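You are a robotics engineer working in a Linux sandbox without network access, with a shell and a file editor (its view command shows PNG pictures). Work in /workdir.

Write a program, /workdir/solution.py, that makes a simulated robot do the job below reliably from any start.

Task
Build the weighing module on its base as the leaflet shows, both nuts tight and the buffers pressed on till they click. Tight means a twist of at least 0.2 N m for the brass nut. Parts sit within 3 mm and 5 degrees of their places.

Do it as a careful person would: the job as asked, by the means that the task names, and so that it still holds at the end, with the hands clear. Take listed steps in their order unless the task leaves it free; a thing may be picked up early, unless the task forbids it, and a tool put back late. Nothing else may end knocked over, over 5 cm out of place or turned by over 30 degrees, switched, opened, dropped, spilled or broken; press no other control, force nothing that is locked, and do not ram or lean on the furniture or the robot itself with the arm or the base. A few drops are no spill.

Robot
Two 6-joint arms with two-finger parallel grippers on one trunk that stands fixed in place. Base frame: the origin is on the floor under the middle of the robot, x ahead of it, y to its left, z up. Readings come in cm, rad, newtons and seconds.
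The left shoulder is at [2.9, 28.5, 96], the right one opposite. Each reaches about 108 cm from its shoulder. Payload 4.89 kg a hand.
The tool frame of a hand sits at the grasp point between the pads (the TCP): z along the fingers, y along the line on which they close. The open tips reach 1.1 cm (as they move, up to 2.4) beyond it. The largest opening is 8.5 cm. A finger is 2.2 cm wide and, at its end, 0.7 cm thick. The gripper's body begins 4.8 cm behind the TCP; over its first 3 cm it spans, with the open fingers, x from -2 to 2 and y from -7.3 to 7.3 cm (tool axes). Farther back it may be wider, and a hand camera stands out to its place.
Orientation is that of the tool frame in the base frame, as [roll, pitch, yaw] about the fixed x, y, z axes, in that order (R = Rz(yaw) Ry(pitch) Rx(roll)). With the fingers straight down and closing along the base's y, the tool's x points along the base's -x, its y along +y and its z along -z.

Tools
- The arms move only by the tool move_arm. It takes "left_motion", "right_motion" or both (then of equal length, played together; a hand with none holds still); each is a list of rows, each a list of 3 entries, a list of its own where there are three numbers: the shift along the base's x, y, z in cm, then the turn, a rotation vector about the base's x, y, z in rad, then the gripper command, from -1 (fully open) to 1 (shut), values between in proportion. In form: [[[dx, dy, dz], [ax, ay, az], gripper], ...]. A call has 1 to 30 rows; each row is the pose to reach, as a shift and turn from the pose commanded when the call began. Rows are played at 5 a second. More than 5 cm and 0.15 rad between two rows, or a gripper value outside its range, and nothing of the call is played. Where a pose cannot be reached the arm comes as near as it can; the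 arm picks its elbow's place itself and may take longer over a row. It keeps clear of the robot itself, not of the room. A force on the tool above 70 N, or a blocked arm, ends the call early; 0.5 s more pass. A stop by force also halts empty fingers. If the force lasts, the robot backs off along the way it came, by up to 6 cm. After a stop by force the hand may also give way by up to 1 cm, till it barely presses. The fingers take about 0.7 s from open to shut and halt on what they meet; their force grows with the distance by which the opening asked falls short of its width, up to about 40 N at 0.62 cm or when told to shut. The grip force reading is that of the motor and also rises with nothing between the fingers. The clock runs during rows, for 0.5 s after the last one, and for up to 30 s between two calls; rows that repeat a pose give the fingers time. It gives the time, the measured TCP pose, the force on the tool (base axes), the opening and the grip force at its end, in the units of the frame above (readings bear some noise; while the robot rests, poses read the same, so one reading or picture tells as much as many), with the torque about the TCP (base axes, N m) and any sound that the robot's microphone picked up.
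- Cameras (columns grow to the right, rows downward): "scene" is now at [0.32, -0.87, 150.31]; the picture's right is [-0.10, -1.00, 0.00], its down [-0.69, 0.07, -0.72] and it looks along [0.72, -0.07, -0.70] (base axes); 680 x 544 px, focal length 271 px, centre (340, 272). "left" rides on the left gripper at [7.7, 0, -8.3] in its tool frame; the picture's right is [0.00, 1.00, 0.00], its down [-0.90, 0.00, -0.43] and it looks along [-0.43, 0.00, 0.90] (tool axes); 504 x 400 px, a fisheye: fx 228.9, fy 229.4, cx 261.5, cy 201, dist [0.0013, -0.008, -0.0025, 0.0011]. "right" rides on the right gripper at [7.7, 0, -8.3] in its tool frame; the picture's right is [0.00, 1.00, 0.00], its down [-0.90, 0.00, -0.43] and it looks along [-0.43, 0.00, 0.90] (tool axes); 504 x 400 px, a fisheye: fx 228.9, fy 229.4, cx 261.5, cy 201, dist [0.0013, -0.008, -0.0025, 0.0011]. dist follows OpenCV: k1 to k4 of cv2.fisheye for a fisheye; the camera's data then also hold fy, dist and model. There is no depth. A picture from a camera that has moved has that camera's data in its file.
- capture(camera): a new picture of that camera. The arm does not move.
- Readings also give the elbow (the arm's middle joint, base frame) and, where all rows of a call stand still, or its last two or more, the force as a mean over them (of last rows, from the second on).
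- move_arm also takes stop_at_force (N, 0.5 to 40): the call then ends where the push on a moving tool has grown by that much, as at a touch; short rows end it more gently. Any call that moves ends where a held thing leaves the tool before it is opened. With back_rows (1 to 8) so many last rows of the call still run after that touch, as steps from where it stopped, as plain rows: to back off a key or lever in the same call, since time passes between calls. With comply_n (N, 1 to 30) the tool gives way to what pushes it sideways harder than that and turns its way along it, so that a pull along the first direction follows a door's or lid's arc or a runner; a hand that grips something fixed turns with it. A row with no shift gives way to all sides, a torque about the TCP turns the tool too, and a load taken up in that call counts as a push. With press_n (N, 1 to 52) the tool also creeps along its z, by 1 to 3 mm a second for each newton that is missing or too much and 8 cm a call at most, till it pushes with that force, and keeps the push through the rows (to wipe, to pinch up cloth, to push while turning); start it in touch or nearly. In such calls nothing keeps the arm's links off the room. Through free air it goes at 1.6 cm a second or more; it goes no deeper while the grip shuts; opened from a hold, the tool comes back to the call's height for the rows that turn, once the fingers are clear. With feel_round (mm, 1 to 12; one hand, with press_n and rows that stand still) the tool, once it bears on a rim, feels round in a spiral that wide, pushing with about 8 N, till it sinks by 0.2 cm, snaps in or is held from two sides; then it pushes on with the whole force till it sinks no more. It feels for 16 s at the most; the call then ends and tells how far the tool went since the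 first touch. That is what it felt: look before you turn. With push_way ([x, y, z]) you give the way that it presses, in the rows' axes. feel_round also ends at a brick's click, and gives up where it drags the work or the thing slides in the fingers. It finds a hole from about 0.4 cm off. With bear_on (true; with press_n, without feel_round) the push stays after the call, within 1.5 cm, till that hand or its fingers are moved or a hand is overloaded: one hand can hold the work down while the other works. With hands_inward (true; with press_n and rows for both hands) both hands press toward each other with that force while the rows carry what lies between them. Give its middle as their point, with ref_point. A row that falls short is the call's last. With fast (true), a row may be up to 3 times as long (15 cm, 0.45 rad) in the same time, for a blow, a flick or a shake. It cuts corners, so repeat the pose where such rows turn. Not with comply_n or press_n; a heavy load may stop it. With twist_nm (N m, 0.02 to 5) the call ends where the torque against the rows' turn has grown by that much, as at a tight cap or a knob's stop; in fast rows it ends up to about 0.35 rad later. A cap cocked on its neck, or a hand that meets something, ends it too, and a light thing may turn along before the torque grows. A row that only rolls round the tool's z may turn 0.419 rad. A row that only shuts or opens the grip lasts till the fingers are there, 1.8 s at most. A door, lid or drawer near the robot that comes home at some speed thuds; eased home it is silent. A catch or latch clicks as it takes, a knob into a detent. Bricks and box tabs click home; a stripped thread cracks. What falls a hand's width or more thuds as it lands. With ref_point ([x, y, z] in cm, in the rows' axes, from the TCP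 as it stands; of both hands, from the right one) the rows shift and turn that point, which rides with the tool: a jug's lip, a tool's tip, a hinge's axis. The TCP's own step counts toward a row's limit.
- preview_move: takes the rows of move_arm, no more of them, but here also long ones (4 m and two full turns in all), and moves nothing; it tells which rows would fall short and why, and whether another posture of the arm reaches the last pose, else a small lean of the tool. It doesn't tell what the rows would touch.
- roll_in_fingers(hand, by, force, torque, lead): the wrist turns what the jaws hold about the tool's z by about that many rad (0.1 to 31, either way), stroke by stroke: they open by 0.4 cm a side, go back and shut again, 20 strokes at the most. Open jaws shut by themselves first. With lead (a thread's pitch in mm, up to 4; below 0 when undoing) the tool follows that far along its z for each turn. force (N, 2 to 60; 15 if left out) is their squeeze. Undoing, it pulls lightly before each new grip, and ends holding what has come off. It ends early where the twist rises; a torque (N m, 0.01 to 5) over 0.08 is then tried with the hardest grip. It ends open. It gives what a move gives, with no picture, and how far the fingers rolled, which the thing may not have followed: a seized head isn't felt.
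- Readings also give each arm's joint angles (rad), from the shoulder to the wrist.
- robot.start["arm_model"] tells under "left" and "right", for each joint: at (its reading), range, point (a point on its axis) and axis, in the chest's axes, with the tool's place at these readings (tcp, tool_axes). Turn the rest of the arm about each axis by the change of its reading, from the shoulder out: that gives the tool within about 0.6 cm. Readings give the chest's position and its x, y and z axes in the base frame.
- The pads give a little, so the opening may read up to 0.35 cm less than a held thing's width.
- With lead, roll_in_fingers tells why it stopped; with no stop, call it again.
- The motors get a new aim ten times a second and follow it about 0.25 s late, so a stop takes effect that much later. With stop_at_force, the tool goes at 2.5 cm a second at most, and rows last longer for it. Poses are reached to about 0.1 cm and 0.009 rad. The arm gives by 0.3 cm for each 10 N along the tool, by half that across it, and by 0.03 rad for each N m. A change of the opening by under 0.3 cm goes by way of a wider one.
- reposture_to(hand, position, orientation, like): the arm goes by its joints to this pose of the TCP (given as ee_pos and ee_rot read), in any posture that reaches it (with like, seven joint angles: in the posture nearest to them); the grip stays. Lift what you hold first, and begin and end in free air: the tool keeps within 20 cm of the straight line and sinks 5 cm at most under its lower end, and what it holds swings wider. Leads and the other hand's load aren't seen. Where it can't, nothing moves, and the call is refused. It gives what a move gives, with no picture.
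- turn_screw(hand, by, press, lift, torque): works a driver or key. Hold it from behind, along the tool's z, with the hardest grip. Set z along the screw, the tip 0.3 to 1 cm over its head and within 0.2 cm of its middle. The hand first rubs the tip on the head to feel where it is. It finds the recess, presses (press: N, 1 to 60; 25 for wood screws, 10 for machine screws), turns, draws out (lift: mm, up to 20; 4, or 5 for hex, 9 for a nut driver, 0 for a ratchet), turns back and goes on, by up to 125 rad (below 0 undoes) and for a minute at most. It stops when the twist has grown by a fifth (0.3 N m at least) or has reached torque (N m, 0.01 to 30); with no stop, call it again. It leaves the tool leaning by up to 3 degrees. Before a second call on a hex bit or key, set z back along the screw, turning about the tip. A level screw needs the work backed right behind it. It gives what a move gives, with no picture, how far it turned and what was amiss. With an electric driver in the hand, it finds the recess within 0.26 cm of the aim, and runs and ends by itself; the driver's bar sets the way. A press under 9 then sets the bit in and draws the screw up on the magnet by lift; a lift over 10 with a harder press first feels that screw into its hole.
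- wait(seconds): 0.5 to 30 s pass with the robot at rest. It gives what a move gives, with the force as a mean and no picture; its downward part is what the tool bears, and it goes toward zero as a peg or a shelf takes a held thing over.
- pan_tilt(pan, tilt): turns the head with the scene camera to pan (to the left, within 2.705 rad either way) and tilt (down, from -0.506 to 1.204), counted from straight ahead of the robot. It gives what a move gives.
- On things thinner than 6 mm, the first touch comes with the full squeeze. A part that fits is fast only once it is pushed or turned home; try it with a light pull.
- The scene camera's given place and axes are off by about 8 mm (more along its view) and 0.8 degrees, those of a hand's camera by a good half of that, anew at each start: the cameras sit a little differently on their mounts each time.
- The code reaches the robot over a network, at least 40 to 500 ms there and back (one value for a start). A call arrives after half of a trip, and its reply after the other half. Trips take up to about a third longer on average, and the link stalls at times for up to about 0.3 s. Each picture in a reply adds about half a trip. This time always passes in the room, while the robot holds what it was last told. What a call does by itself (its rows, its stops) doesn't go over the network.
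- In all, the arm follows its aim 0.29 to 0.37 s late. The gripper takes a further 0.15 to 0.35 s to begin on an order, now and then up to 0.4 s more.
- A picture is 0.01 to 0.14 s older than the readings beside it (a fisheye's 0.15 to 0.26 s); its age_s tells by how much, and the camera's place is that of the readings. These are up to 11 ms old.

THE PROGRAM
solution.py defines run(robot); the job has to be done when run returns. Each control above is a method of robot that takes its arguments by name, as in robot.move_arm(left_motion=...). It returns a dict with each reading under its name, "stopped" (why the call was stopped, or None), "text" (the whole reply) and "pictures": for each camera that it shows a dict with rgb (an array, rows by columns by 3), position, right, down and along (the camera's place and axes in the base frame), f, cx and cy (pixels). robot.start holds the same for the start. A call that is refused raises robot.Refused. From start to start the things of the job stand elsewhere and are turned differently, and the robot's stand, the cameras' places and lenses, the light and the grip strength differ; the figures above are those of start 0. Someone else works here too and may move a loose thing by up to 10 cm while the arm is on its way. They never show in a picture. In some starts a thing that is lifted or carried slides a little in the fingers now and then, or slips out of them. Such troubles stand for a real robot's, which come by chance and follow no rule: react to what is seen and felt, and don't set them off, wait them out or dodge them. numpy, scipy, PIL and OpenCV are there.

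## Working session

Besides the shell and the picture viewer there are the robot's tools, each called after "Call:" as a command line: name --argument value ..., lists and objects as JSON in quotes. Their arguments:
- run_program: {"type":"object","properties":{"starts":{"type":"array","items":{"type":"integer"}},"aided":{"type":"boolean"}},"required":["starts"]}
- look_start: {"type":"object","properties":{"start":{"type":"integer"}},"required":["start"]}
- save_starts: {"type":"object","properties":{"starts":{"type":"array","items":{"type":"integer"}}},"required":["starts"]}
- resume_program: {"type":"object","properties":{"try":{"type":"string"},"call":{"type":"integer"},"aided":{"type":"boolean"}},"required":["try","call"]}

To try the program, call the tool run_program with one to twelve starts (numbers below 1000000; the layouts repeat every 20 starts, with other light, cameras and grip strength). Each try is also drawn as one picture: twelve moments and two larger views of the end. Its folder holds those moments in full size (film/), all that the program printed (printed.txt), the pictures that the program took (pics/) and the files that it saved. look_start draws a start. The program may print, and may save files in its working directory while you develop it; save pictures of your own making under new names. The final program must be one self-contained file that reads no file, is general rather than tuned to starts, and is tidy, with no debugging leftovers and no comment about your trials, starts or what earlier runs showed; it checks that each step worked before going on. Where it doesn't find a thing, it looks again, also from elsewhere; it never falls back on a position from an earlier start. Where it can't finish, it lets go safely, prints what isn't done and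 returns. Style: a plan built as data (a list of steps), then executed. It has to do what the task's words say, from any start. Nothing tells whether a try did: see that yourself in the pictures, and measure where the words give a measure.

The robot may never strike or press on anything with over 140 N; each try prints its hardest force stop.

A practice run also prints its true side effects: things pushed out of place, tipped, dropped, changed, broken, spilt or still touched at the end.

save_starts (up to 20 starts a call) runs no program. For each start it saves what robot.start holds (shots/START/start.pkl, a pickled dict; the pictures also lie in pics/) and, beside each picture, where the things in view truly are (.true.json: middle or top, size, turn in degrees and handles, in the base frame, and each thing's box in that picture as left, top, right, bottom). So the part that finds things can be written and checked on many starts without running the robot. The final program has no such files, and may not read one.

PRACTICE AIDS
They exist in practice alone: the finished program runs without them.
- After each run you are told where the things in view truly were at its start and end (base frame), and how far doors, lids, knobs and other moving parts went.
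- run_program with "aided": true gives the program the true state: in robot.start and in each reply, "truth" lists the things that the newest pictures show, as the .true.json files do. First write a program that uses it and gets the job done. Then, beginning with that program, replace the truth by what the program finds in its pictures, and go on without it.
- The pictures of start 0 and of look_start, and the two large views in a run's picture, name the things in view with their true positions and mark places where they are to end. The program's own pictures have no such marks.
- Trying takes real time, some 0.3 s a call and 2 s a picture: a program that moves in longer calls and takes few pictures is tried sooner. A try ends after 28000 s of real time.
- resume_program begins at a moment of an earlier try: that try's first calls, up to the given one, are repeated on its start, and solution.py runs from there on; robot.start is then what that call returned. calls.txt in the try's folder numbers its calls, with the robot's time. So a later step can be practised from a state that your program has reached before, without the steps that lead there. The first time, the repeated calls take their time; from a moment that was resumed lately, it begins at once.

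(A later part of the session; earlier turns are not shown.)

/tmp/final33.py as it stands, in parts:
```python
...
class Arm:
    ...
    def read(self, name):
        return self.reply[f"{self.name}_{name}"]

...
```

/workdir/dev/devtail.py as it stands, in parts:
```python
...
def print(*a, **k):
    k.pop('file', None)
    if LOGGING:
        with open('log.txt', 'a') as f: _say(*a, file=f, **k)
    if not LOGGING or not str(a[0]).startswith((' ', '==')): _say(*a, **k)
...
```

Call:
run_program --starts '[71,75,76,77,78,79,80,81,82,83,84,85]'

```text
start 71: the program ran to its end; ended at 1405 s after 428 calls; force stops 0; side effects: none; picture: runs/033_start71/film.png
truly, at the start (base frame, cm): spacer block middle [77.5, 19.6, 74.5], turned 10.0 degrees; load cell middle [67.3, -8.7, 76.5], turned 58.0 degrees; spacer block middle [98.4, -6.1, 74.5], turned 166.0 degrees; pan carrier middle [81.5, 6.0, 74.9], turned 51.0 degrees; weighing pan middle [92.5, -43.4, 75.0], turned -123.0 degrees; brass nut middle [95.7, -18.6, 74.8], turned 84.0 degrees; brass nut middle [72.3, -19.9, 74.8], turned 70.0 degrees; pan buffer middle [68.8, -41.1, 75.5], turned -92.0 degrees; pan buffer middle [76.4, -50.8, 75.5], turned 42.0 degrees; pan buffer middle [79.8, -36.9, 75.5], turned -4.0 degrees; pan buffer middle [77.8, -42.3, 75.5], turned 96.0 degrees; white plug middle [70.1, -70.0, 74.7], turned -90.0 degrees; module base middle [85.2, -16.0, 76.7], turned -90.0 degrees
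truly, at the end (base frame, cm): spacer block middle [85.2, -9.8, 75.9], turned 90.0 degrees; load cell middle [85.1, -14.0, 78.9], turned -90.0 degrees; spacer block middle [85.2, -18.1, 79.1], turned -89.0 degrees; pan carrier middle [85.2, -19.2, 80.5], turned 90.0 degrees; weighing pan middle [85.3, -19.1, 83.7], turned -90.0 degrees; brass nut middle [85.1, -19.2, 81.4], turned 168.0 degrees; brass nut middle [85.2, -8.8, 79.4], turned -175.0 degrees; pan buffer middle [89.6, -14.1, 82.1], turned -56.0 degrees; pan buffer middle [80.6, -14.2, 82.1], turned 1.0 degrees; pan buffer middle [89.7, -24.1, 82.1], turned 74.0 degrees; white plug middle [70.1, -70.0, 74.7], turned -90.0 degrees; yellow plug middle [66.2, -75.0, 74.7], turned -90.0 degrees; green plug middle [77.9, -70.0, 74.7], turned -90.0 degrees; red plug middle [74.0, -75.0, 74.7], turned -90.0 degrees
carrier: the hand was stopped on its way: stopped in row 2 (right hand): the held thing left the tool; the commanded pose is now the measured one
upper nut: the hand was stopped on its way: stopped in row 7 (right hand): the held thing left the tool; the commanded pose is now the measured one
buffer 4: the hand was stopped on its way: stopped in row 13 (right hand): the held thing left the tool; the commanded pose is now the measured one
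The module is built.

start 75: the program ran to its end; ended at 1876 s after 474 calls; force stops 0; side effects: none; picture: runs/033_start75/film.png
truly, at the start (base frame, cm): spacer block middle [98.8, -4.0, 74.5], turned 52.0 degrees; load cell middle [73.9, 7.4, 76.5], turned -143.0 degrees; spacer block middle [68.9, 18.8, 74.5], turned -34.0 degrees; pan carrier middle [93.3, 16.1, 74.9], turned 147.0 degrees; weighing pan middle [92.7, -33.0, 75.0], turned -108.0 degrees; brass nut middle [79.1, -46.9, 74.8], turned -134.0 degrees; brass nut middle [69.9, -35.7, 74.8], turned -106.0 degrees; pan buffer middle [79.0, -30.4, 75.5], turned -41.0 degrees; pan buffer middle [64.7, -19.5, 75.5], turned -172.0 degrees; pan buffer middle [91.7, -46.7, 75.5], turned -149.0 degrees; pan buffer middle [67.3, -30.0, 75.5], turned -24.0 degrees; white plug middle [70.1, -65.1, 74.7], turned -90.0 degrees; green plug middle [77.9, -65.1, 74.7], turned -90.0 degrees; yellow plug middle [66.2, -70.1, 74.7], turned -90.0 degrees; red plug middle [74.0, -70.1, 74.7], turned -90.0 degrees; module base middle [85.2, -11.0, 76.7], turned -90.0 degrees
truly, at the end (base frame, cm): spacer block middle [85.2, -13.2, 79.1], turned 90.0 degrees; load cell middle [85.2, -9.1, 78.9], turned -90.0 degrees; spacer block middle [85.2, -4.9, 75.9], turned 89.0 degrees; pan carrier middle [85.2, -14.4, 80.5], turned -90.0 degrees; weighing pan middle [85.1, -14.4, 83.7], turned -90.0 degrees; brass nut middle [85.2, -3.8, 79.4], turned -45.0 degrees; brass nut middle [85.1, -14.3, 81.4], turned 17.0 degrees; pan buffer middle [80.7, -9.3, 82.1], turned -24.0 degrees; pan buffer middle [80.6, -19.3, 82.1], turned -172.0 degrees; pan buffer middle [89.7, -9.4, 82.1],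 turned -113.0 degrees; pan buffer middle [89.6, -19.4, 82.1], turned -25.0 degrees; white plug middle [70.1, -65.1, 74.7], turned -90.0 degrees; yellow plug middle [66.2, -70.1, 74.7], turned -90.0 degrees; green plug middle [77.9, -65.1, 74.7], turned -90.0 degrees; red plug middle [74.0, -70.1, 74.7], turned -90.0 degrees
pan: the base is not where it was
The module is built.

start 76: the program ran to its end; ended at 1015 s after 332 calls; force stops 0; side effects: none; picture: runs/033_start76/film.png
truly, at the start (base frame, cm): spacer block middle [69.6, -2.6, 74.5], turned 102.0 degrees; load cell middle [73.4, 15.3, 76.5], turned -172.0 degrees; spacer block middle [96.0, 1.4, 74.5], turned 36.0 degrees; pan carrier middle [90.6, 14.6, 74.9], turned 172.0 degrees; weighing pan middle [97.6, -44.2, 75.0], turned -163.0 degrees; brass nut middle [71.6, -30.8, 74.8], turned -62.0 degrees; brass nut middle [74.6, -20.4, 74.8], turned -49.0 degrees; pan buffer middle [86.5, -31.3, 75.5], turned -45.0 degrees; pan buffer middle [77.8, -36.9, 75.5], turned 116.0 degrees; pan buffer middle [68.9, -19.6, 75.5], turned -52.0 degrees; pan buffer middle [83.4, -25.8, 75.5], turned -159.0 degrees
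truly, at the end (base frame, cm): spacer block middle [85.1, -4.9, 75.9], turned 90.0 degrees; load cell middle [85.2, -9.1, 78.9], turned -90.0 degrees; spacer block middle [85.2, -13.2, 79.1], turned -90.0 degrees; pan carrier middle [85.2, -14.3, 80.5], turned -90.0 degrees; weighing pan middle [85.2, -14.3, 83.7], turned -90.0 degrees; brass nut middle [85.2, -3.8, 79.4], turned 65.0 degrees; pan buffer middle [80.7, -19.3, 82.1], turned -46.0 degrees; pan buffer middle [80.7, -9.3, 82.1], turned 132.0 degrees; pan buffer middle [89.7, -19.2, 82.1], turned -54.0 degrees; pan buffer middle [89.7, -9.2, 82.1], turned 164.0 degrees; white plug middle [70.1, -65.0, 74.7], turned -90.0 degrees; yellow plug middle [66.2, -70.0, 74.7], turned -90.0 degrees; red plug middle [74.0, -70.0, 74.7], turned -90.0 degrees
The module is built.

start 77: the program ran to its end; ended at 1226 s after 426 calls; force stops 0; side effects: none; picture: runs/033_start77/film.png
truly, at the start (base frame, cm): spacer block middle [96.1, -10.2, 74.5], turned -65.0 degrees; load cell middle [68.7, 13.8, 76.5], turned 27.0 degrees; spacer block middle [81.8, 15.5, 74.5], turned 86.0 degrees; pan carrier middle [94.8, 15.2, 74.9], turned 64.0 degrees; weighing pan middle [77.6, -29.7, 75.0], turned 177.0 degrees; brass nut middle [73.6, -1.8, 74.8], turned 33.0 degrees; brass nut middle [76.0, -42.0, 74.8], turned 118.0 degrees; pan buffer middle [65.1, -5.9, 75.5], turned 143.0 degrees; pan buffer middle [71.5, -11.2, 75.5], turned -72.0 degrees; pan buffer middle [76.3, -54.3, 75.5], turned 51.0 degrees; pan buffer middle [91.3, -31.5, 75.5], turned 31.0 degrees; white plug middle [70.1, -65.0, 74.7], turned -90.0 degrees; yellow plug middle [66.2, -70.0, 74.7], turned -90.0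 degrees; green plug middle [77.9, -65.0, 74.7], turned -90.0 degrees; red plug middle [74.0, -70.0, 74.7], turned -90.0 degrees; module base middle [85.2, -11.0, 76.7], turned -90.0 degrees
truly, at the end (base frame, cm): spacer block middle [85.1, -13.1, 79.1], turned 89.0 degrees; load cell middle [85.1, -9.0, 78.9], turned -91.0 degrees; spacer block middle [85.2, -4.9, 75.9], turned 90.0 degrees; pan carrier middle [85.0, -14.2, 80.5], turned 89.0 degrees; weighing pan middle [85.1, -14.2, 83.7], turned -91.0 degrees; brass nut middle [85.2, -3.8, 79.4], turned 129.0 degrees; pan buffer middle [80.5, -19.1, 82.1], turned 124.0 degrees; pan buffer middle [89.5, -19.2, 82.1], turned -91.0 degrees; pan buffer middle [80.6, -9.1, 82.1], turned 49.0 degrees; white plug middle [70.1, -65.0, 74.7], turned -90.0 degrees; yellow plug middle [66.2, -70.0, 74.7], turned -90.0 degrees; green plug middle [77.9, -65.0, 74.7], turned -90.0 degrees; red plug middle [74.0, -70.0, 74.7], turned -90.0 degrees
lower spacer: the hand was stopped on its way: stopped in row 10 (right hand): the held thing left the tool; the commanded pose is now the measured one
upper spacer: the hand was stopped on its way: stopped in row 17 (right hand): the held thing left the tool; the commanded pose is now the measured one
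The module is built.

start 78: the program ran to its end; ended at 1166 s after 335 calls; force stops 0; side effects: none; picture: runs/033_start78/film.png
truly, at the start (base frame, cm): spacer block middle [95.7, 0.1, 74.5], turned 163.0 degrees; load cell middle [79.4, 8.2, 76.5], turned -131.0 degrees; spacer block middle [80.7, 21.9, 74.5], turned -54.0 degrees; pan carrier middle [94.1, 17.3, 74.9], turned 80.0 degrees; weighing pan middle [92.3, -44.9, 75.0], turned 120.0 degrees; brass nut middle [76.8, -34.6, 74.8], turned 103.0 degrees; brass nut middle [84.0, -27.2, 74.8], turned 35.0 degrees; pan buffer middle [65.3, -24.9, 75.5], turned 13.0 degrees; pan buffer middle [69.2, -0.9, 75.5], turned -156.0 degrees; pan buffer middle [70.7, -37.4, 75.5], turned -49.0 degrees; pan buffer middle [75.7, -39.0, 75.5], turned -134.0 degrees; module base middle [85.2, -11.0, 76.7], turned -90.0 degrees; white plug middle [70.1, -65.1, 74.7], turned -90.0 degrees; green plug middle [77.9, -65.1, 74.7], turned -90.0 degrees
truly, at the end (base frame, cm): spacer block middle [85.2, -13.2, 79.1], turned -90.0 degrees; load cell middle [85.2, -9.0, 78.9], turned -90.0 degrees; spacer block middle [85.2, -5.0, 75.9], turned -90.0 degrees; pan carrier middle [85.2, -14.3, 80.5], turned 90.0 degrees; weighing pan middle [85.2, -14.3, 83.7], turned -90.0 degrees; brass nut middle [85.2, -3.8, 79.4], turned 150.0 degrees; pan buffer middle [80.7, -9.3, 82.1], turned -156.0 degrees; pan buffer middle [80.6, -19.3, 82.1], turned -49.0 degrees; white plug middle [70.1, -65.1, 74.7], turned -90.0 degrees; yellow plug middle [66.2, -70.1, 74.7], turned -90.0 degrees; green plug middle [77.9, -65.1, 74.7], turned -90.0 degrees; red plug middle [74.0, -70.1, 74.7], turned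 -90.0 degrees
The module is built.

start 79: the program ran to its end; ended at 1148 s after 360 calls; force stops 0; side effects: none; picture: runs/033_start79/film.png
truly, at the start (base frame, cm): spacer block middle [68.3, 2.8, 74.5], turned -104.0 degrees; load cell middle [72.8, 16.9, 76.5], turned -72.0 degrees; spacer block middle [70.1, -14.0, 74.5], turned 49.0 degrees; pan carrier middle [91.2, 12.2, 74.9], turned -6.0 degrees; weighing pan middle [92.9, -39.4, 75.0], turned -64.0 degrees; brass nut middle [97.0, -7.2, 74.8], turned 130.0 degrees; brass nut middle [76.6, -28.4, 74.8], turned -141.0 degrees; pan buffer middle [81.4, -29.0, 75.5], turned 14.0 degrees; pan buffer middle [65.0, -12.3, 75.5], turned -1.0 degrees; pan buffer middle [78.6, -42.1, 75.5], turned 106.0 degrees; pan buffer middle [72.4, -41.8, 75.5], turned 66.0 degrees; module base middle [85.2, -11.0, 76.7], turned -90.0 degrees; white plug middle [70.1, -65.0, 74.7], turned -90.0 degrees; yellow plug middle [66.2, -70.0, 74.7], turned -90.0 degrees; green plug middle [77.9, -65.0, 74.7], turned -90.0 degrees
truly, at the end (base frame, cm): spacer block middle [85.2, -4.9, 75.9], turned -90.0 degrees; load cell middle [85.2, -9.0, 78.9], turned -90.0 degrees; spacer block middle [85.3, -13.1, 79.1], turned 90.0 degrees; pan carrier middle [85.3, -14.2, 80.5], turned 90.0 degrees; weighing pan middle [85.3, -14.3, 83.7], turned 90.0 degrees; brass nut middle [85.2, -14.2, 81.4], turned -4.0 degrees; brass nut middle [85.2, -3.8, 79.4], turned -26.0 degrees; pan buffer middle [89.7, -9.2, 82.1], turned 33.0 degrees; pan buffer middle [80.7, -9.2, 82.1], turned -1.0 degrees; pan buffer middle [80.8, -19.2, 82.1], turned 123.0 degrees; pan buffer middle [89.8, -19.2, 82.1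], turned 83.0 degrees; white plug middle [70.1, -65.0, 74.7], turned -90.0 degrees; yellow plug middle [66.2, -70.0, 74.7], turned -90.0 degrees; green plug middle [77.9, -65.0, 74.7], turned -90.0 degrees; red plug middle [74.0, -70.0, 74.7], turned -90.0 degrees
The module is built.

start 80: the program ran to its end; ended at 1267 s after 391 calls; force stops 0; side effects: none; picture: runs/033_start80/film.png
truly, at the start (base frame, cm): spacer block middle [85.7, 14.9, 74.5], turned 116.0 degrees; load cell middle [74.1, 14.0, 76.5], turned -130.0 degrees; spacer block middle [73.4, -0.4, 74.5], turned -56.0 degrees; pan carrier middle [99.1, 19.9, 74.9], turned 83.0 degrees; weighing pan middle [80.3, -41.2, 75.0], turned -178.0 degrees; brass nut middle [74.5, -30.4, 74.8], turned -87.0 degrees; brass nut middle [69.9, -18.9, 74.8], turned -58.0 degrees; pan buffer middle [94.8, 5.8, 75.5], turned 69.0 degrees; pan buffer middle [75.8, -7.6, 75.5], turned -76.0 degrees; pan buffer middle [67.9, -10.2, 75.5], turned -147.0 degrees; pan buffer middle [65.1, -32.4, 75.5], turned 86.0 degrees; white plug middle [70.1, -65.1, 74.7], turned -90.0 degrees; green plug middle [77.9, -65.1, 74.7], turned -90.0 degrees; yellow plug middle [66.2, -70.1, 74.7], turned -90.0 degrees; red plug middle [74.0, -70.1, 74.7], turned -90.0 degrees; blue plug middle [81.8, -70.1, 74.7], turned -90.0 degrees
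truly, at the end (base frame, cm): spacer block middle [85.0, -13.3, 79.1], turned 90.0 degrees; load cell middle [85.0, -9.1, 78.9], turned -90.0 degrees; spacer block middle [85.1, -4.9, 75.9], turned 90.0 degrees; pan carrier middle [85.0, -14.4, 80.5], turned 90.0 degrees; weighing pan middle [85.1, -14.3, 83.7], turned -90.0 degrees; brass nut middle [85.1, -3.9, 79.4], turned 58.0 degrees; pan buffer middle [80.5, -9.4, 82.1], turned -20.0 degrees; pan buffer middle [80.5, -19.4, 82.1], turned -72.0 degrees; pan buffer middle [89.5, -19.4, 82.1], turned -165.0 degrees; white plug middle [70.1, -65.1, 74.7], turned -90.0 degrees; yellow plug middle [66.2, -70.1, 74.7], turned -90.0 degrees; green plug middle [77.9, -65.1, 74.7], turned -90.0 degrees; red plug middle [74.0, -70.1, 74.7], turned -90.0 degrees
pan: the hand was stopped on its way: stopped in row 14 (right hand): the force on the tool changed by as much as was asked; the commanded pose now lies on the row's line, as far along as the tool got
pan: the hand was stopped on its way: stopped in row 7 (right hand): the held thing left the tool; the commanded pose is now the measured one
The module is built.

start 81: the program ran to its end; ended at 1054 s after 313 calls; force stops 0; side effects: none; picture: runs/033_start81/film.png
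truly, at the start (base frame, cm): spacer block middle [95.3, -20.9, 74.5], turned 96.0 degrees; load cell middle [69.7, 12.6, 76.5], turned 124.0 degrees; spacer block middle [71.0, -14.3, 74.5], turned -115.0 degrees; pan carrier middle [87.5, 16.0, 74.9], turned 10.0 degrees; weighing pan middle [88.2, -32.5, 75.0], turned -87.0 degrees; brass nut middle [67.5, -2.8, 74.8], turned -97.0 degrees; brass nut middle [98.7, -34.4, 74.8], turned -67.0 degrees; pan buffer middle [65.2, -40.4, 75.5], turned 164.0 degrees; pan buffer middle [78.1, -24.5, 75.5], turned 97.0 degrees; pan buffer middle [86.6, -47.4, 75.5], turned -54.0 degrees; pan buffer middle [68.6, -34.7, 75.5], turned 43.0 degrees; white plug middle [70.1, -65.0, 74.7], turned -90.0 degrees; yellow plug middle [66.2, -70.0, 74.7], turned -90.0 degrees; green plug middle [77.9, -65.0, 74.7], turned -90.0 degrees; red plug middle [74.0, -70.0, 74.7], turned -90.0 degrees; blue plug middle [81.8, -70.0, 74.7], turned -90.0 degrees
truly, at the end (base frame, cm): spacer block middle [85.2, -13.0, 79.1], turned 89.0 degrees; load cell middle [85.2, -8.9, 78.9], turned -90.0 degrees; spacer block middle [85.2, -4.9, 75.9], turned -90.0 degrees; pan carrier middle [85.2, -14.1, 80.5], turned 90.0 degrees; weighing pan middle [85.3, -14.1, 83.7], turned 91.0 degrees; brass nut middle [85.2, -3.8, 79.4], turned -2.0 degrees; brass nut middle [85.2, -14.1, 81.4], turned 43.0 degrees; pan buffer middle [80.7, -19.1, 82.1], turned -178.0 degrees; pan buffer middle [80.7, -9.1, 82.1], turned -178.0 degrees; white plug middle [70.1, -65.0, 74.7], turned -90.0 degrees; yellow plug middle [66.2, -70.0, 74.7], turned -90.0 degrees; green plug middle [77.9, -65.0, 74.7], turned -90.0 degrees; red plug middle [74.0, -70.0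, 74.7], turned -90.0 degrees
The module is built.

start 82: the program ran to its end; ended at 1017 s after 345 calls; force stops 0; side effects: none; picture: runs/033_start82/film.png
truly, at the start (base frame, cm): spacer block middle [71.2, -8.7, 74.5], turned -132.0 degrees; load cell middle [68.8, 10.7, 76.5], turned -86.0 degrees; spacer block middle [65.4, -1.3, 74.5], turned 11.0 degrees; pan carrier middle [88.1, 12.6, 74.9], turned -26.0 degrees; weighing pan middle [91.5, -35.7, 75.0], turned 18.0 degrees; brass nut middle [96.6, -14.0, 74.8], turned 143.0 degrees; brass nut middle [82.2, -50.2, 74.8], turned -138.0 degrees; pan buffer middle [79.0, -38.8, 75.5], turned -77.0 degrees; pan buffer middle [71.5, -20.6, 75.5], turned -108.0 degrees; pan buffer middle [67.7, -30.8, 75.5], turned -79.0 degrees; pan buffer middle [72.4, -25.7, 75.5], turned -32.0 degrees; white plug middle [70.1, -65.0, 74.7], turned -90.0 degrees; yellow plug middle [66.2, -70.0, 74.7], turned -90.0 degrees
truly, at the end (base frame, cm): spacer block middle [85.2, -4.9, 75.9], turned -90.0 degrees; load cell middle [85.2, -9.1, 78.9], turned -90.0 degrees; spacer block middle [85.2, -13.1, 79.1], turned 90.0 degrees; pan carrier middle [85.2, -14.3, 80.5], turned 90.0 degrees; weighing pan middle [85.1, -14.2, 83.7], turned 90.0 degrees; brass nut middle [85.1, -14.3, 81.4], turned -66.0 degrees; brass nut middle [85.2, -3.8, 79.4], turned -74.0 degrees; pan buffer middle [89.7, -9.3, 82.1], turned -53.0 degrees; pan buffer middle [80.7, -19.3, 82.1], turned -76.0 degrees; pan buffer middle [80.7, -9.3, 82.1], turned -14.0 degrees; white plug middle [70.1, -65.0, 74.7], turned -90.0 degrees; yellow plug middle [66.2, -70.0, 74.7], turned -90.0 degrees; green plug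 middle [77.9, -65.0, 74.7], turned -90.0 degrees; red plug middle [74.0, -70.0, 74.7], turned -90.0 degrees
The module is built.

start 83: the program ran to its end; ended at 1662 s after 407 calls; force stops 0; side effects: none; picture: runs/033_start83/film.png
truly, at the start (base frame, cm): spacer block middle [92.4, 13.4, 74.5], turned 103.0 degrees; load cell middle [69.7, 11.7, 76.5], turned 120.0 degrees; spacer block middle [68.6, -1.2, 74.5], turned -139.0 degrees; pan carrier middle [82.8, 4.0, 74.9], turned 98.0 degrees; weighing pan middle [82.8, -43.6, 75.0], turned 167.0 degrees; brass nut middle [67.9, -19.1, 74.8], turned 50.0 degrees; pan buffer middle [99.6, -10.1, 75.5], turned -158.0 degrees; pan buffer middle [74.4, -9.4, 75.5], turned -61.0 degrees; pan buffer middle [94.9, -42.7, 75.5], turned 149.0 degrees; pan buffer middle [68.4, -40.9, 75.5], turned -12.0 degrees; white plug middle [70.1, -70.0, 74.7], turned -90.0 degrees; green plug middle [77.9, -70.0, 74.7], turned -90.0 degrees; module base middle [85.2, -16.0, 76.7], turned -90.0 degrees; yellow plug middle [66.2, -75.0, 74.7], turned -90.0 degrees; red plug middle [74.0, -75.0, 74.7], turned -90.0 degrees
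truly, at the end (base frame, cm): spacer block middle [85.1, -18.1, 79.1], turned -90.0 degrees; load cell middle [85.1, -14.0, 78.9], turned -91.0 degrees; spacer block middle [85.2, -9.9, 75.9], turned -90.0 degrees; pan carrier middle [85.0, -19.3, 80.5], turned 89.0 degrees; weighing pan middle [84.9, -19.3, 83.7], turned -91.0 degrees; brass nut middle [85.1, -8.8, 79.4], turned 160.0 degrees; pan buffer middle [80.6, -14.2, 82.1], turned -141.0 degrees; pan buffer middle [89.6, -14.3, 82.1], turned -61.0 degrees; pan buffer middle [80.5, -24.2, 82.1], turned 7.0 degrees; white plug middle [70.1, -70.0, 74.7], turned -90.0 degrees; yellow plug middle [66.2, -75.0, 74.7], turned -90.0 degrees; green plug middle [77.9, -70.0, 74.7], turned -90.0 degrees; red plug middle [74.0, -75.0, 74.7], turned -90.0 degrees
The module is built.

start 84: the program ran to its end; ended at 1402 s after 375 calls; force stops 0; side effects: none; picture: runs/033_start84/film.png
truly, at the start (base frame, cm): spacer block middle [67.3, -0.6, 74.5], turned 124.0 degrees; load cell middle [76.0, 8.7, 76.5], turned 114.0 degrees; spacer block middle [92.7, 5.4, 74.5], turned 176.0 degrees; pan carrier middle [94.2, 18.6, 74.9], turned -162.0 degrees; weighing pan middle [91.0, -33.3, 75.0], turned -72.0 degrees; brass nut middle [92.6, -53.8, 74.8], turned 173.0 degrees; brass nut middle [72.2, -46.3, 74.8], turned 139.0 degrees; pan buffer middle [74.4, -23.8, 75.5], turned -19.0 degrees; pan buffer middle [76.0, -33.5, 75.5], turned -82.0 degrees; pan buffer middle [69.8, -10.8, 75.5], turned 90.0 degrees; pan buffer middle [73.3, -5.2, 75.5], turned 174.0 degrees
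truly, at the end (base frame, cm): spacer block middle [85.1, -4.9, 75.9], turned -90.0 degrees; load cell middle [85.2, -9.0, 78.9], turned -91.0 degrees; spacer block middle [85.2, -13.2, 79.1], turned -90.0 degrees; pan carrier middle [85.2, -14.3, 80.5], turned -90.0 degrees; weighing pan middle [85.1, -14.4, 83.7], turned 90.0 degrees; brass nut middle [85.2, -3.8, 79.4], turned -86.0 degrees; pan buffer middle [80.7, -9.3, 82.1], turned 1.0 degrees; pan buffer middle [80.6, -19.3, 82.1], turned 72.0 degrees; pan buffer middle [89.6, -19.3, 82.1], turned 156.0 degrees; white plug middle [70.1, -65.0, 74.7], turned -90.0 degrees; yellow plug middle [66.2, -70.0, 74.7], turned -90.0 degrees; green plug middle [77.9, -65.0, 74.7], turned -90.0 degrees; red plug middle [74.0, -70.0, 74.7], turned -90.0 degrees
The module is built.

start 85: the program ran to its end; ended at 1350 s after 431 calls; force stops 0; side effects: none; picture: runs/033_start85/film.png
truly, at the start (base frame, cm): spacer block middle [97.5, -7.2, 74.5], turned 129.0 degrees; load cell middle [69.4, 2.1, 76.5], turned 132.0 degrees; spacer block middle [74.5, 13.1, 74.5], turned 64.0 degrees; pan carrier middle [91.2, 11.9, 74.9], turned 27.0 degrees; weighing pan middle [92.9, -36.1, 75.0], turned -22.0 degrees; brass nut middle [71.0, -22.0, 74.8], turned -12.0 degrees; brass nut middle [77.3, -44.7, 74.8], turned 29.0 degrees; pan buffer middle [95.2, -23.5, 75.5], turned 141.0 degrees; pan buffer middle [76.9, -34.8, 75.5], turned -24.0 degrees; pan buffer middle [72.3, -37.7, 75.5], turned -132.0 degrees; pan buffer middle [64.3, -37.2, 75.5], turned -148.0 degrees; white plug middle [70.1, -65.0, 74.7], turned -90.0 degrees; module base middle [85.2, -11.0, 76.7], turned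 -90.0 degrees; yellow plug middle [66.2, -70.0, 74.7], turned -90.0 degrees; red plug middle [74.0, -70.0, 74.7], turned -90.0 degrees; green plug middle [77.9, -65.0, 74.7], turned -90.0 degrees
truly, at the end (base frame, cm): spacer block middle [85.0, -5.0, 75.9], turned 90.0 degrees; load cell middle [85.0, -9.0, 78.9], turned -90.0 degrees; spacer block middle [85.1, -13.1, 79.1], turned 90.0 degrees; pan carrier middle [85.1, -14.2, 80.5], turned 90.0 degrees; weighing pan middle [85.2, -14.1, 83.7], turned 90.0 degrees; brass nut middle [85.0, -14.2, 81.4], turned 97.0 degrees; brass nut middle [85.1, -3.9, 79.4], turned 160.0 degrees; pan buffer middle [80.5, -9.2, 82.1], turned -5.0 degrees; pan buffer middle [80.6, -19.2, 82.1], turned -148.0 degrees; white plug middle [70.1, -65.0, 74.7], turned -90.0 degrees; yellow plug middle [66.2, -70.0, 74.7], turned -90.0 degrees; green plug middle [77.9, -65.0, 74.7], turned -90.0 degrees; red plug middle [74.0, -70.0, 74.7], turned -90.0 degrees
lower spacer: the hand was stopped on its way: stopped in row 12 (right hand): the held thing left the tool; the commanded pose is now the measured one
carrier: the hand was stopped on its way: stopped in row 9 (right hand): the held thing left the tool; the commanded pose is now the measured one
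carrier: the hand was stopped on its way: stopped in row 2 (right hand): the held thing left the tool; the commanded pose is now the measured one
upper nut: the hand was stopped on its way: stopped in row 1 (right hand): the held thing left the tool; the commanded pose is now the measured one
The module is built.
```

```bash
cd /workdir; cmp solution.py /tmp/final33.py && echo same; ls runs/033_start75/film | tr '\n' ' '; python - <<'E'
import cv2,glob,numpy as np
im=cv2.imread('runs/033_start75/film.png'); print(im.shape)
ims=[]
for d in sorted(glob.glob('runs/033_*')):
    f=sorted(glob.glob(d+'/pics/*_right.png'),key=lambda p:int(p.split('/')[-1].split('_')[0]))[-1]
    i=cv2.imread(f)[::-1,::-1].copy()[110:400,70:430]
    cv2.putText(i,d[-2:],(5,22),0,0.8,(0,255,255),2); ims.append(i)
cv2.imwrite('v/z.png',np.vstack([np.hstack(ims[k:k+4]) for k in (0,4,8)]))
E
```

```text
same
00_0s.png 01_27s.png 02_81s.png 03_120s.png 04_163s.png 05_232s.png 06_348s.png 07_721s.png 08_893s.png 09_1204s.png 10_1692s.png 11_1876s.png (1000, 1280, 3)
```

View /workdir/v/z.png

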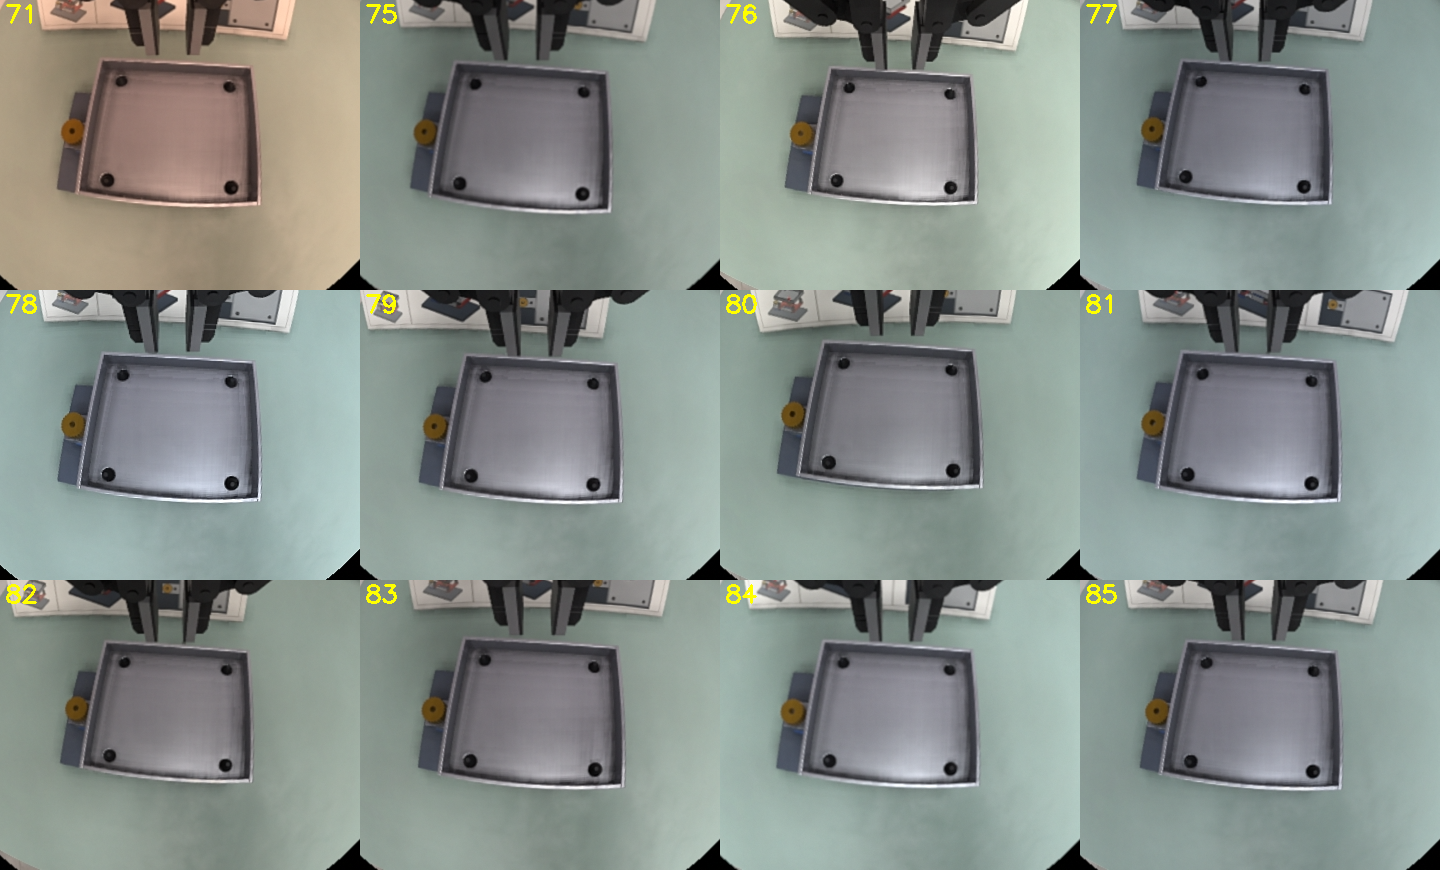

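View /workdir/runs/033_start75/film.png

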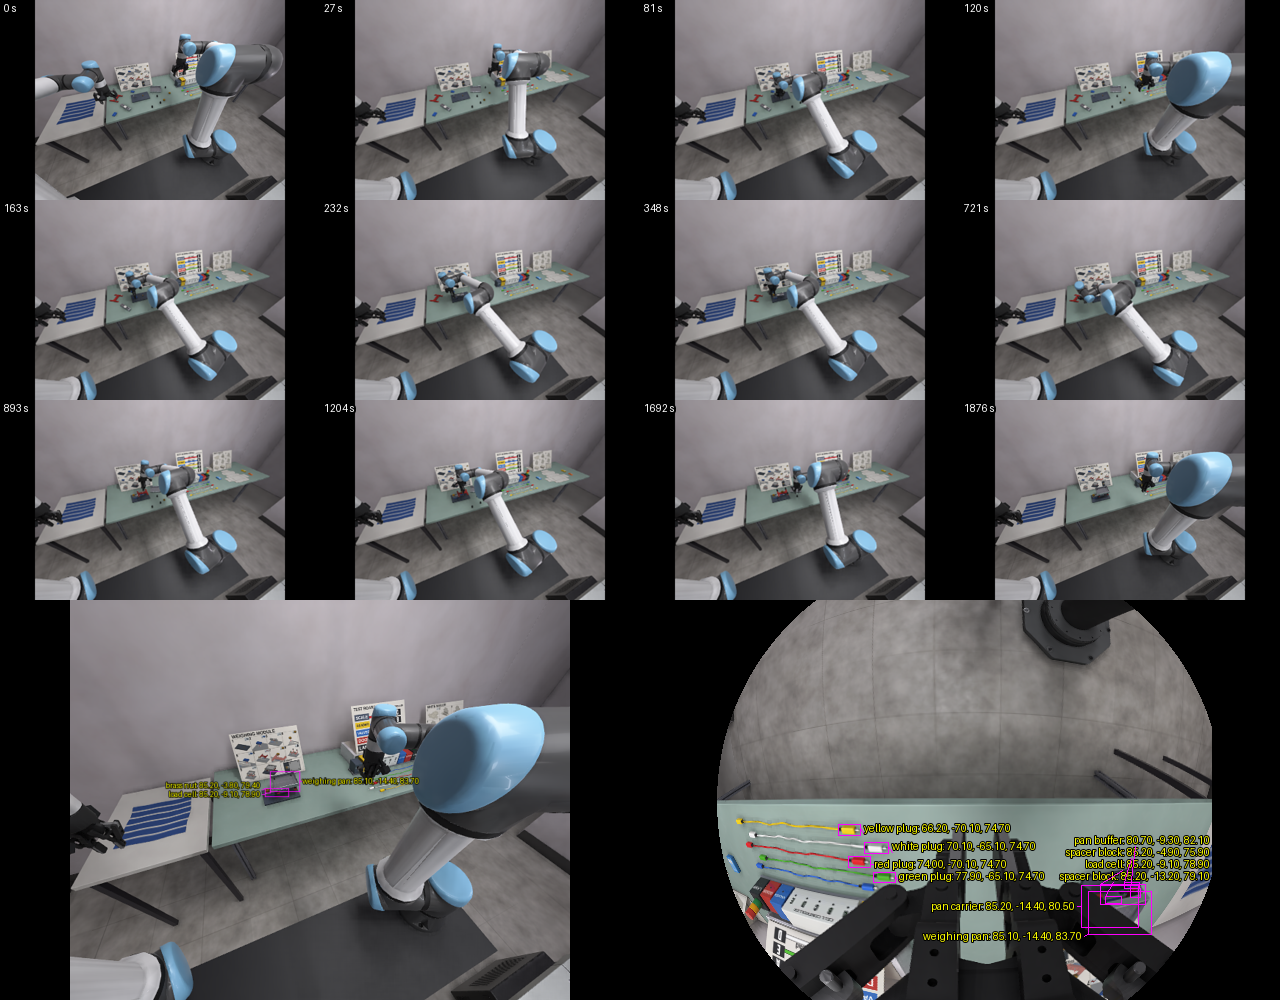

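```bash
cd /workdir; cmp solution.py /tmp/final33.py && echo same; wc -l solution.py; python -c "import ast,sys; ast.parse(open('solution.py').read()); print('parses')"; grep -nEi "open\(|pickle|imwrite|\.save\(|truth|debug|TODO|trial|earlier run|start [0-9]|np\.load|sleep" solution.py; echo ---; sed -n 1,40p solution.py; echo ...; tail -n 130 solution.py
```

```text
same
2201 solution.py
parses
---
"""Builds the weighing module on its base, as the leaflet shows.

The hand cameras survey the bench and are calibrated on the base. Then PLAN is worked off step by step:
fetch a part, measure how it sits in the fingers, fit it by feel, let go, and see that it sits right.
A part that has been moved or has slipped is found again and stood up, and its step is tried anew.
"""

import collections
import contextlib
import copy
import functools
import itertools
import math
from dataclasses import dataclass

import cv2
import numpy as np
from scipy import ndimage
from scipy.spatial.transform import Rotation

# ----------------------------------------------------------------------------
# Frames (4 x 4 matrices, lengths in cm)
# ----------------------------------------------------------------------------


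def frame(shift=(0, 0, 0), turn=(0, 0, 0)):
    """A pose from a shift and a rotation vector."""
    pose = np.eye(4)
    pose[:3, :3] = cv2.Rodrigues(np.array(turn, float))[0]
    pose[:3, 3] = shift
    return pose


def flat(x, y, z, yaw=0.0):
    return frame((x, y, z), (0, 0, yaw))


def inverse(pose):
    out = np.eye(4)
    out[:3, :3] = pose[:3, :3].T
...
        nut = place_of(bench, STEPS["lower nut"])
        if 0.18 < abs(aside) < 0.55 and above < SEATED + 0.1:
            turn = flat(0, 0, 0, aside / distance(place[:3, 3], nut[:3, 3]))
            bench.move_built("load cell", about(nut, turn, bench.built["load cell"].pose))

    def inspect(self, step):
        """Look from two sides at a part that has been let go on its place, and see that it sits there."""
        arm, bench = self.right, self.bench
        heading, yaw = arm.posture(arm.aim)[1], arm.unwound(arm.aim)[6]
        aside = viewpoint(arm, bench.built[step.name].centre, 19, yaw + math.copysign(1.5, heading - yaw))
        views = [self.look(arm), self.look_from(arm, aside)]
        self.track_base(views, 0.2)
        if step.name in CLAMPED:
            clamped = bench.built[CLAMPED[step.name]]
            others = [part for part in bench.module + bench.loose if part is not clamped]
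            bench.move_built(CLAMPED[step.name], fit_turned(views, clamped, bench.built[step.name].pose, others))
        part, others = bench.built.pop(step.name), bench.module + bench.loose
        part.pose = fit_free(views, part.kind, place_of(bench, step), others)
        part.score = max(agreement(view, part.kind, part.pose, others)[0] for view in views)
        if part.score < 0.35:
            bench.astray.append(part)
            raise Trouble(f"the {step.kind.name} is not to be seen at its place")
        if step.onto == "load cell":
            self.follow_cell(place_of(bench, step), part.pose)
        place = place_of(bench, step)
        error = inverse(place) @ part.pose
        askew = max(abs(yaw_of(error)), tilt_of(error)) > ANGLE_TOLERANCE
        if step.fixing in ("slip", "lay") and (askew or norm(error[:2, 3]) > PLACE_TOLERANCE or error[2, 3] > SEATED + 0.1):
            bench.loose.append(Part(part.kind, part.pose, part.score, fallen=True))
            raise Trouble(f"the {step.kind.name} does not sit right")
        part.pose = place @ flat(error[0, 3], error[1, 3], 0, yaw_of(error))
        bench.built[step.name] = part
        return error

    def come_down(self, tool, opening):
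        """Bring the right hand's open fingers down round a part of the module."""
        arm = self.right
        self.travel(arm, viewpoint_over(self.bench, arm, tool))
        arm.work_fingers(opening)
        arm.move(arm.within_reach(backed_off(tool, APPROACH), 0.1))
        if not arm.move(backed_off(tool, 3.2), tool, step=0.4, stop_at_force=8):
            arm.move(arm.within_reach(backed_off(tool, APPROACH), 0.1), step=1.5)
            raise Trouble("the fingers met something on the module")

    def straighten(self, step):
        """If the part under that step's nut has turned, pinch it back into line and do the nut up again."""
        arm, bench = self.right, self.bench
        clamped, nut = bench.built[CLAMPED[step.name]], bench.built[step.name]
        place = place_of(bench, STEPS[CLAMPED[step.name]])
        length = distance(clamped.centre, nut.centre) + clamped.kind.radius
        skew = yaw_of(inverse(place) @ clamped.pose)
        if abs(skew) * length > SKEW_TOLERANCE:
            bench.move_built(CLAMPED[step.name], place)
            grasp = best_grasp(bench, arm, clamped, lambda grasp: distance(grasp.tool[:3, 3], nut.centre) > 0.7 * length)
            if grasp:
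                beyond = about(nut.pose, flat(0, 0, 0, -0.5 * skew), grasp.tool)    # as arm and pads give way
                self.come_down(beyond, grasp.opening)
                self.loosened.add(step.name)
                arm.work_fingers(0)
                arm.work_fingers(grasp.opening)
                arm.move(backed_off(beyond, APPROACH), step=1.0)
        if step.name in self.loosened:
            tool, width = hold_on_nut(arm, nut.pose[:3, 3]), NUT.grips[0].width
            self.come_down(tool, width + 1.4)
            arm.held, arm.width = Part(NUT, inverse(tool) @ nut.pose), width
            self.tighten(step, 0)
            self.let_go(arm, step.pins + 3)
            self.loosened.remove(step.name)
            self.inspect(step)

    # -- the steps, and what is done when one goes wrong

    def recover(self, step):
        """Empty the hands and find out again where things are."""
        for arm in (self.right, self.left):
            if arm.gripping:
                self.put_down(arm, step)
            elif arm.held:
                self.bench.astray.append(Part(arm.held.kind, arm.aim @ arm.held.pose))
                arm.held = None
                arm.move(arm.within_reach(shifted(arm.aim, dz=6)), step=1.5)
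                arm.work_fingers(FULL_OPENING)
        if self.base_astray:
            self.find_base(self.survey())
            self.base_astray = False

    def fit_part(self, step):
        self.recover(step)
        if step.name not in self.bench.built:
            self.fetch(step)
            getattr(self, step.fixing)(step, self.line_up(step))
            self.let_go(self.right, step.pins + 3)
            self.bench.built[step.name] = Part(step.kind, place_of(self.bench, step))
        self.inspect(step)
        for nut in CLAMPED if step.fixing in ("slip", "screw") else ():
            for _ in range(2 * (nut in self.bench.built)):
                self.straighten(STEPS[nut])

    def attempt(self, name, action, tries=TRIES):
        """Carry out an action, trying again where it goes wrong. Tells whether it is done."""
        self.deadline = self.time + PATIENCE
        for _ in range(tries):
            try:
                action()
                return True
            except (Trouble, self.robot.Refused, ValueError, cv2.error) as trouble:
                print(f"{name}: {trouble}")
                if isinstance(trouble, DeadEnd):
                    break
        return False

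    def finish(self):
        """Leave both hands empty and clear of the bench."""
        for arm in (self.right, self.left):
            if arm.gripping:
                self.attempt("putting down", lambda: self.put_down(arm, LAST_STEP[arm.held.kind]), 2)
            if not self.attempt("drawing back", lambda: self.park(arm), 1):
                arm.move(arm.within_reach(shifted(arm.aim, dz=self.bench.z + 26 - arm.aim[2, 3])))
                self.attempt("drawing back", lambda: self.park(arm), 1)


def run(robot):
    job, undone = Job(robot), list(PLAN)
    try:
        if job.attempt("getting to know the bench", job.prepare, 3):
            while undone and job.attempt(undone[0].name, lambda: job.fit_part(undone[0])):
                undone.pop(0)
    finally:
        job.finish()
        print(f"Not done: {', '.join(step.name for step in undone)}." if undone else "The module is built.")
```

```bash
cd /workdir; ls; ls -d */ | head -50; ls tries 2>/dev/null | tail -20
```

```text
dev
pics
runs
shots
solution.py
start0
tools_list.py
v
dev/
pics/
runs/
shots/
start0/
v/
```

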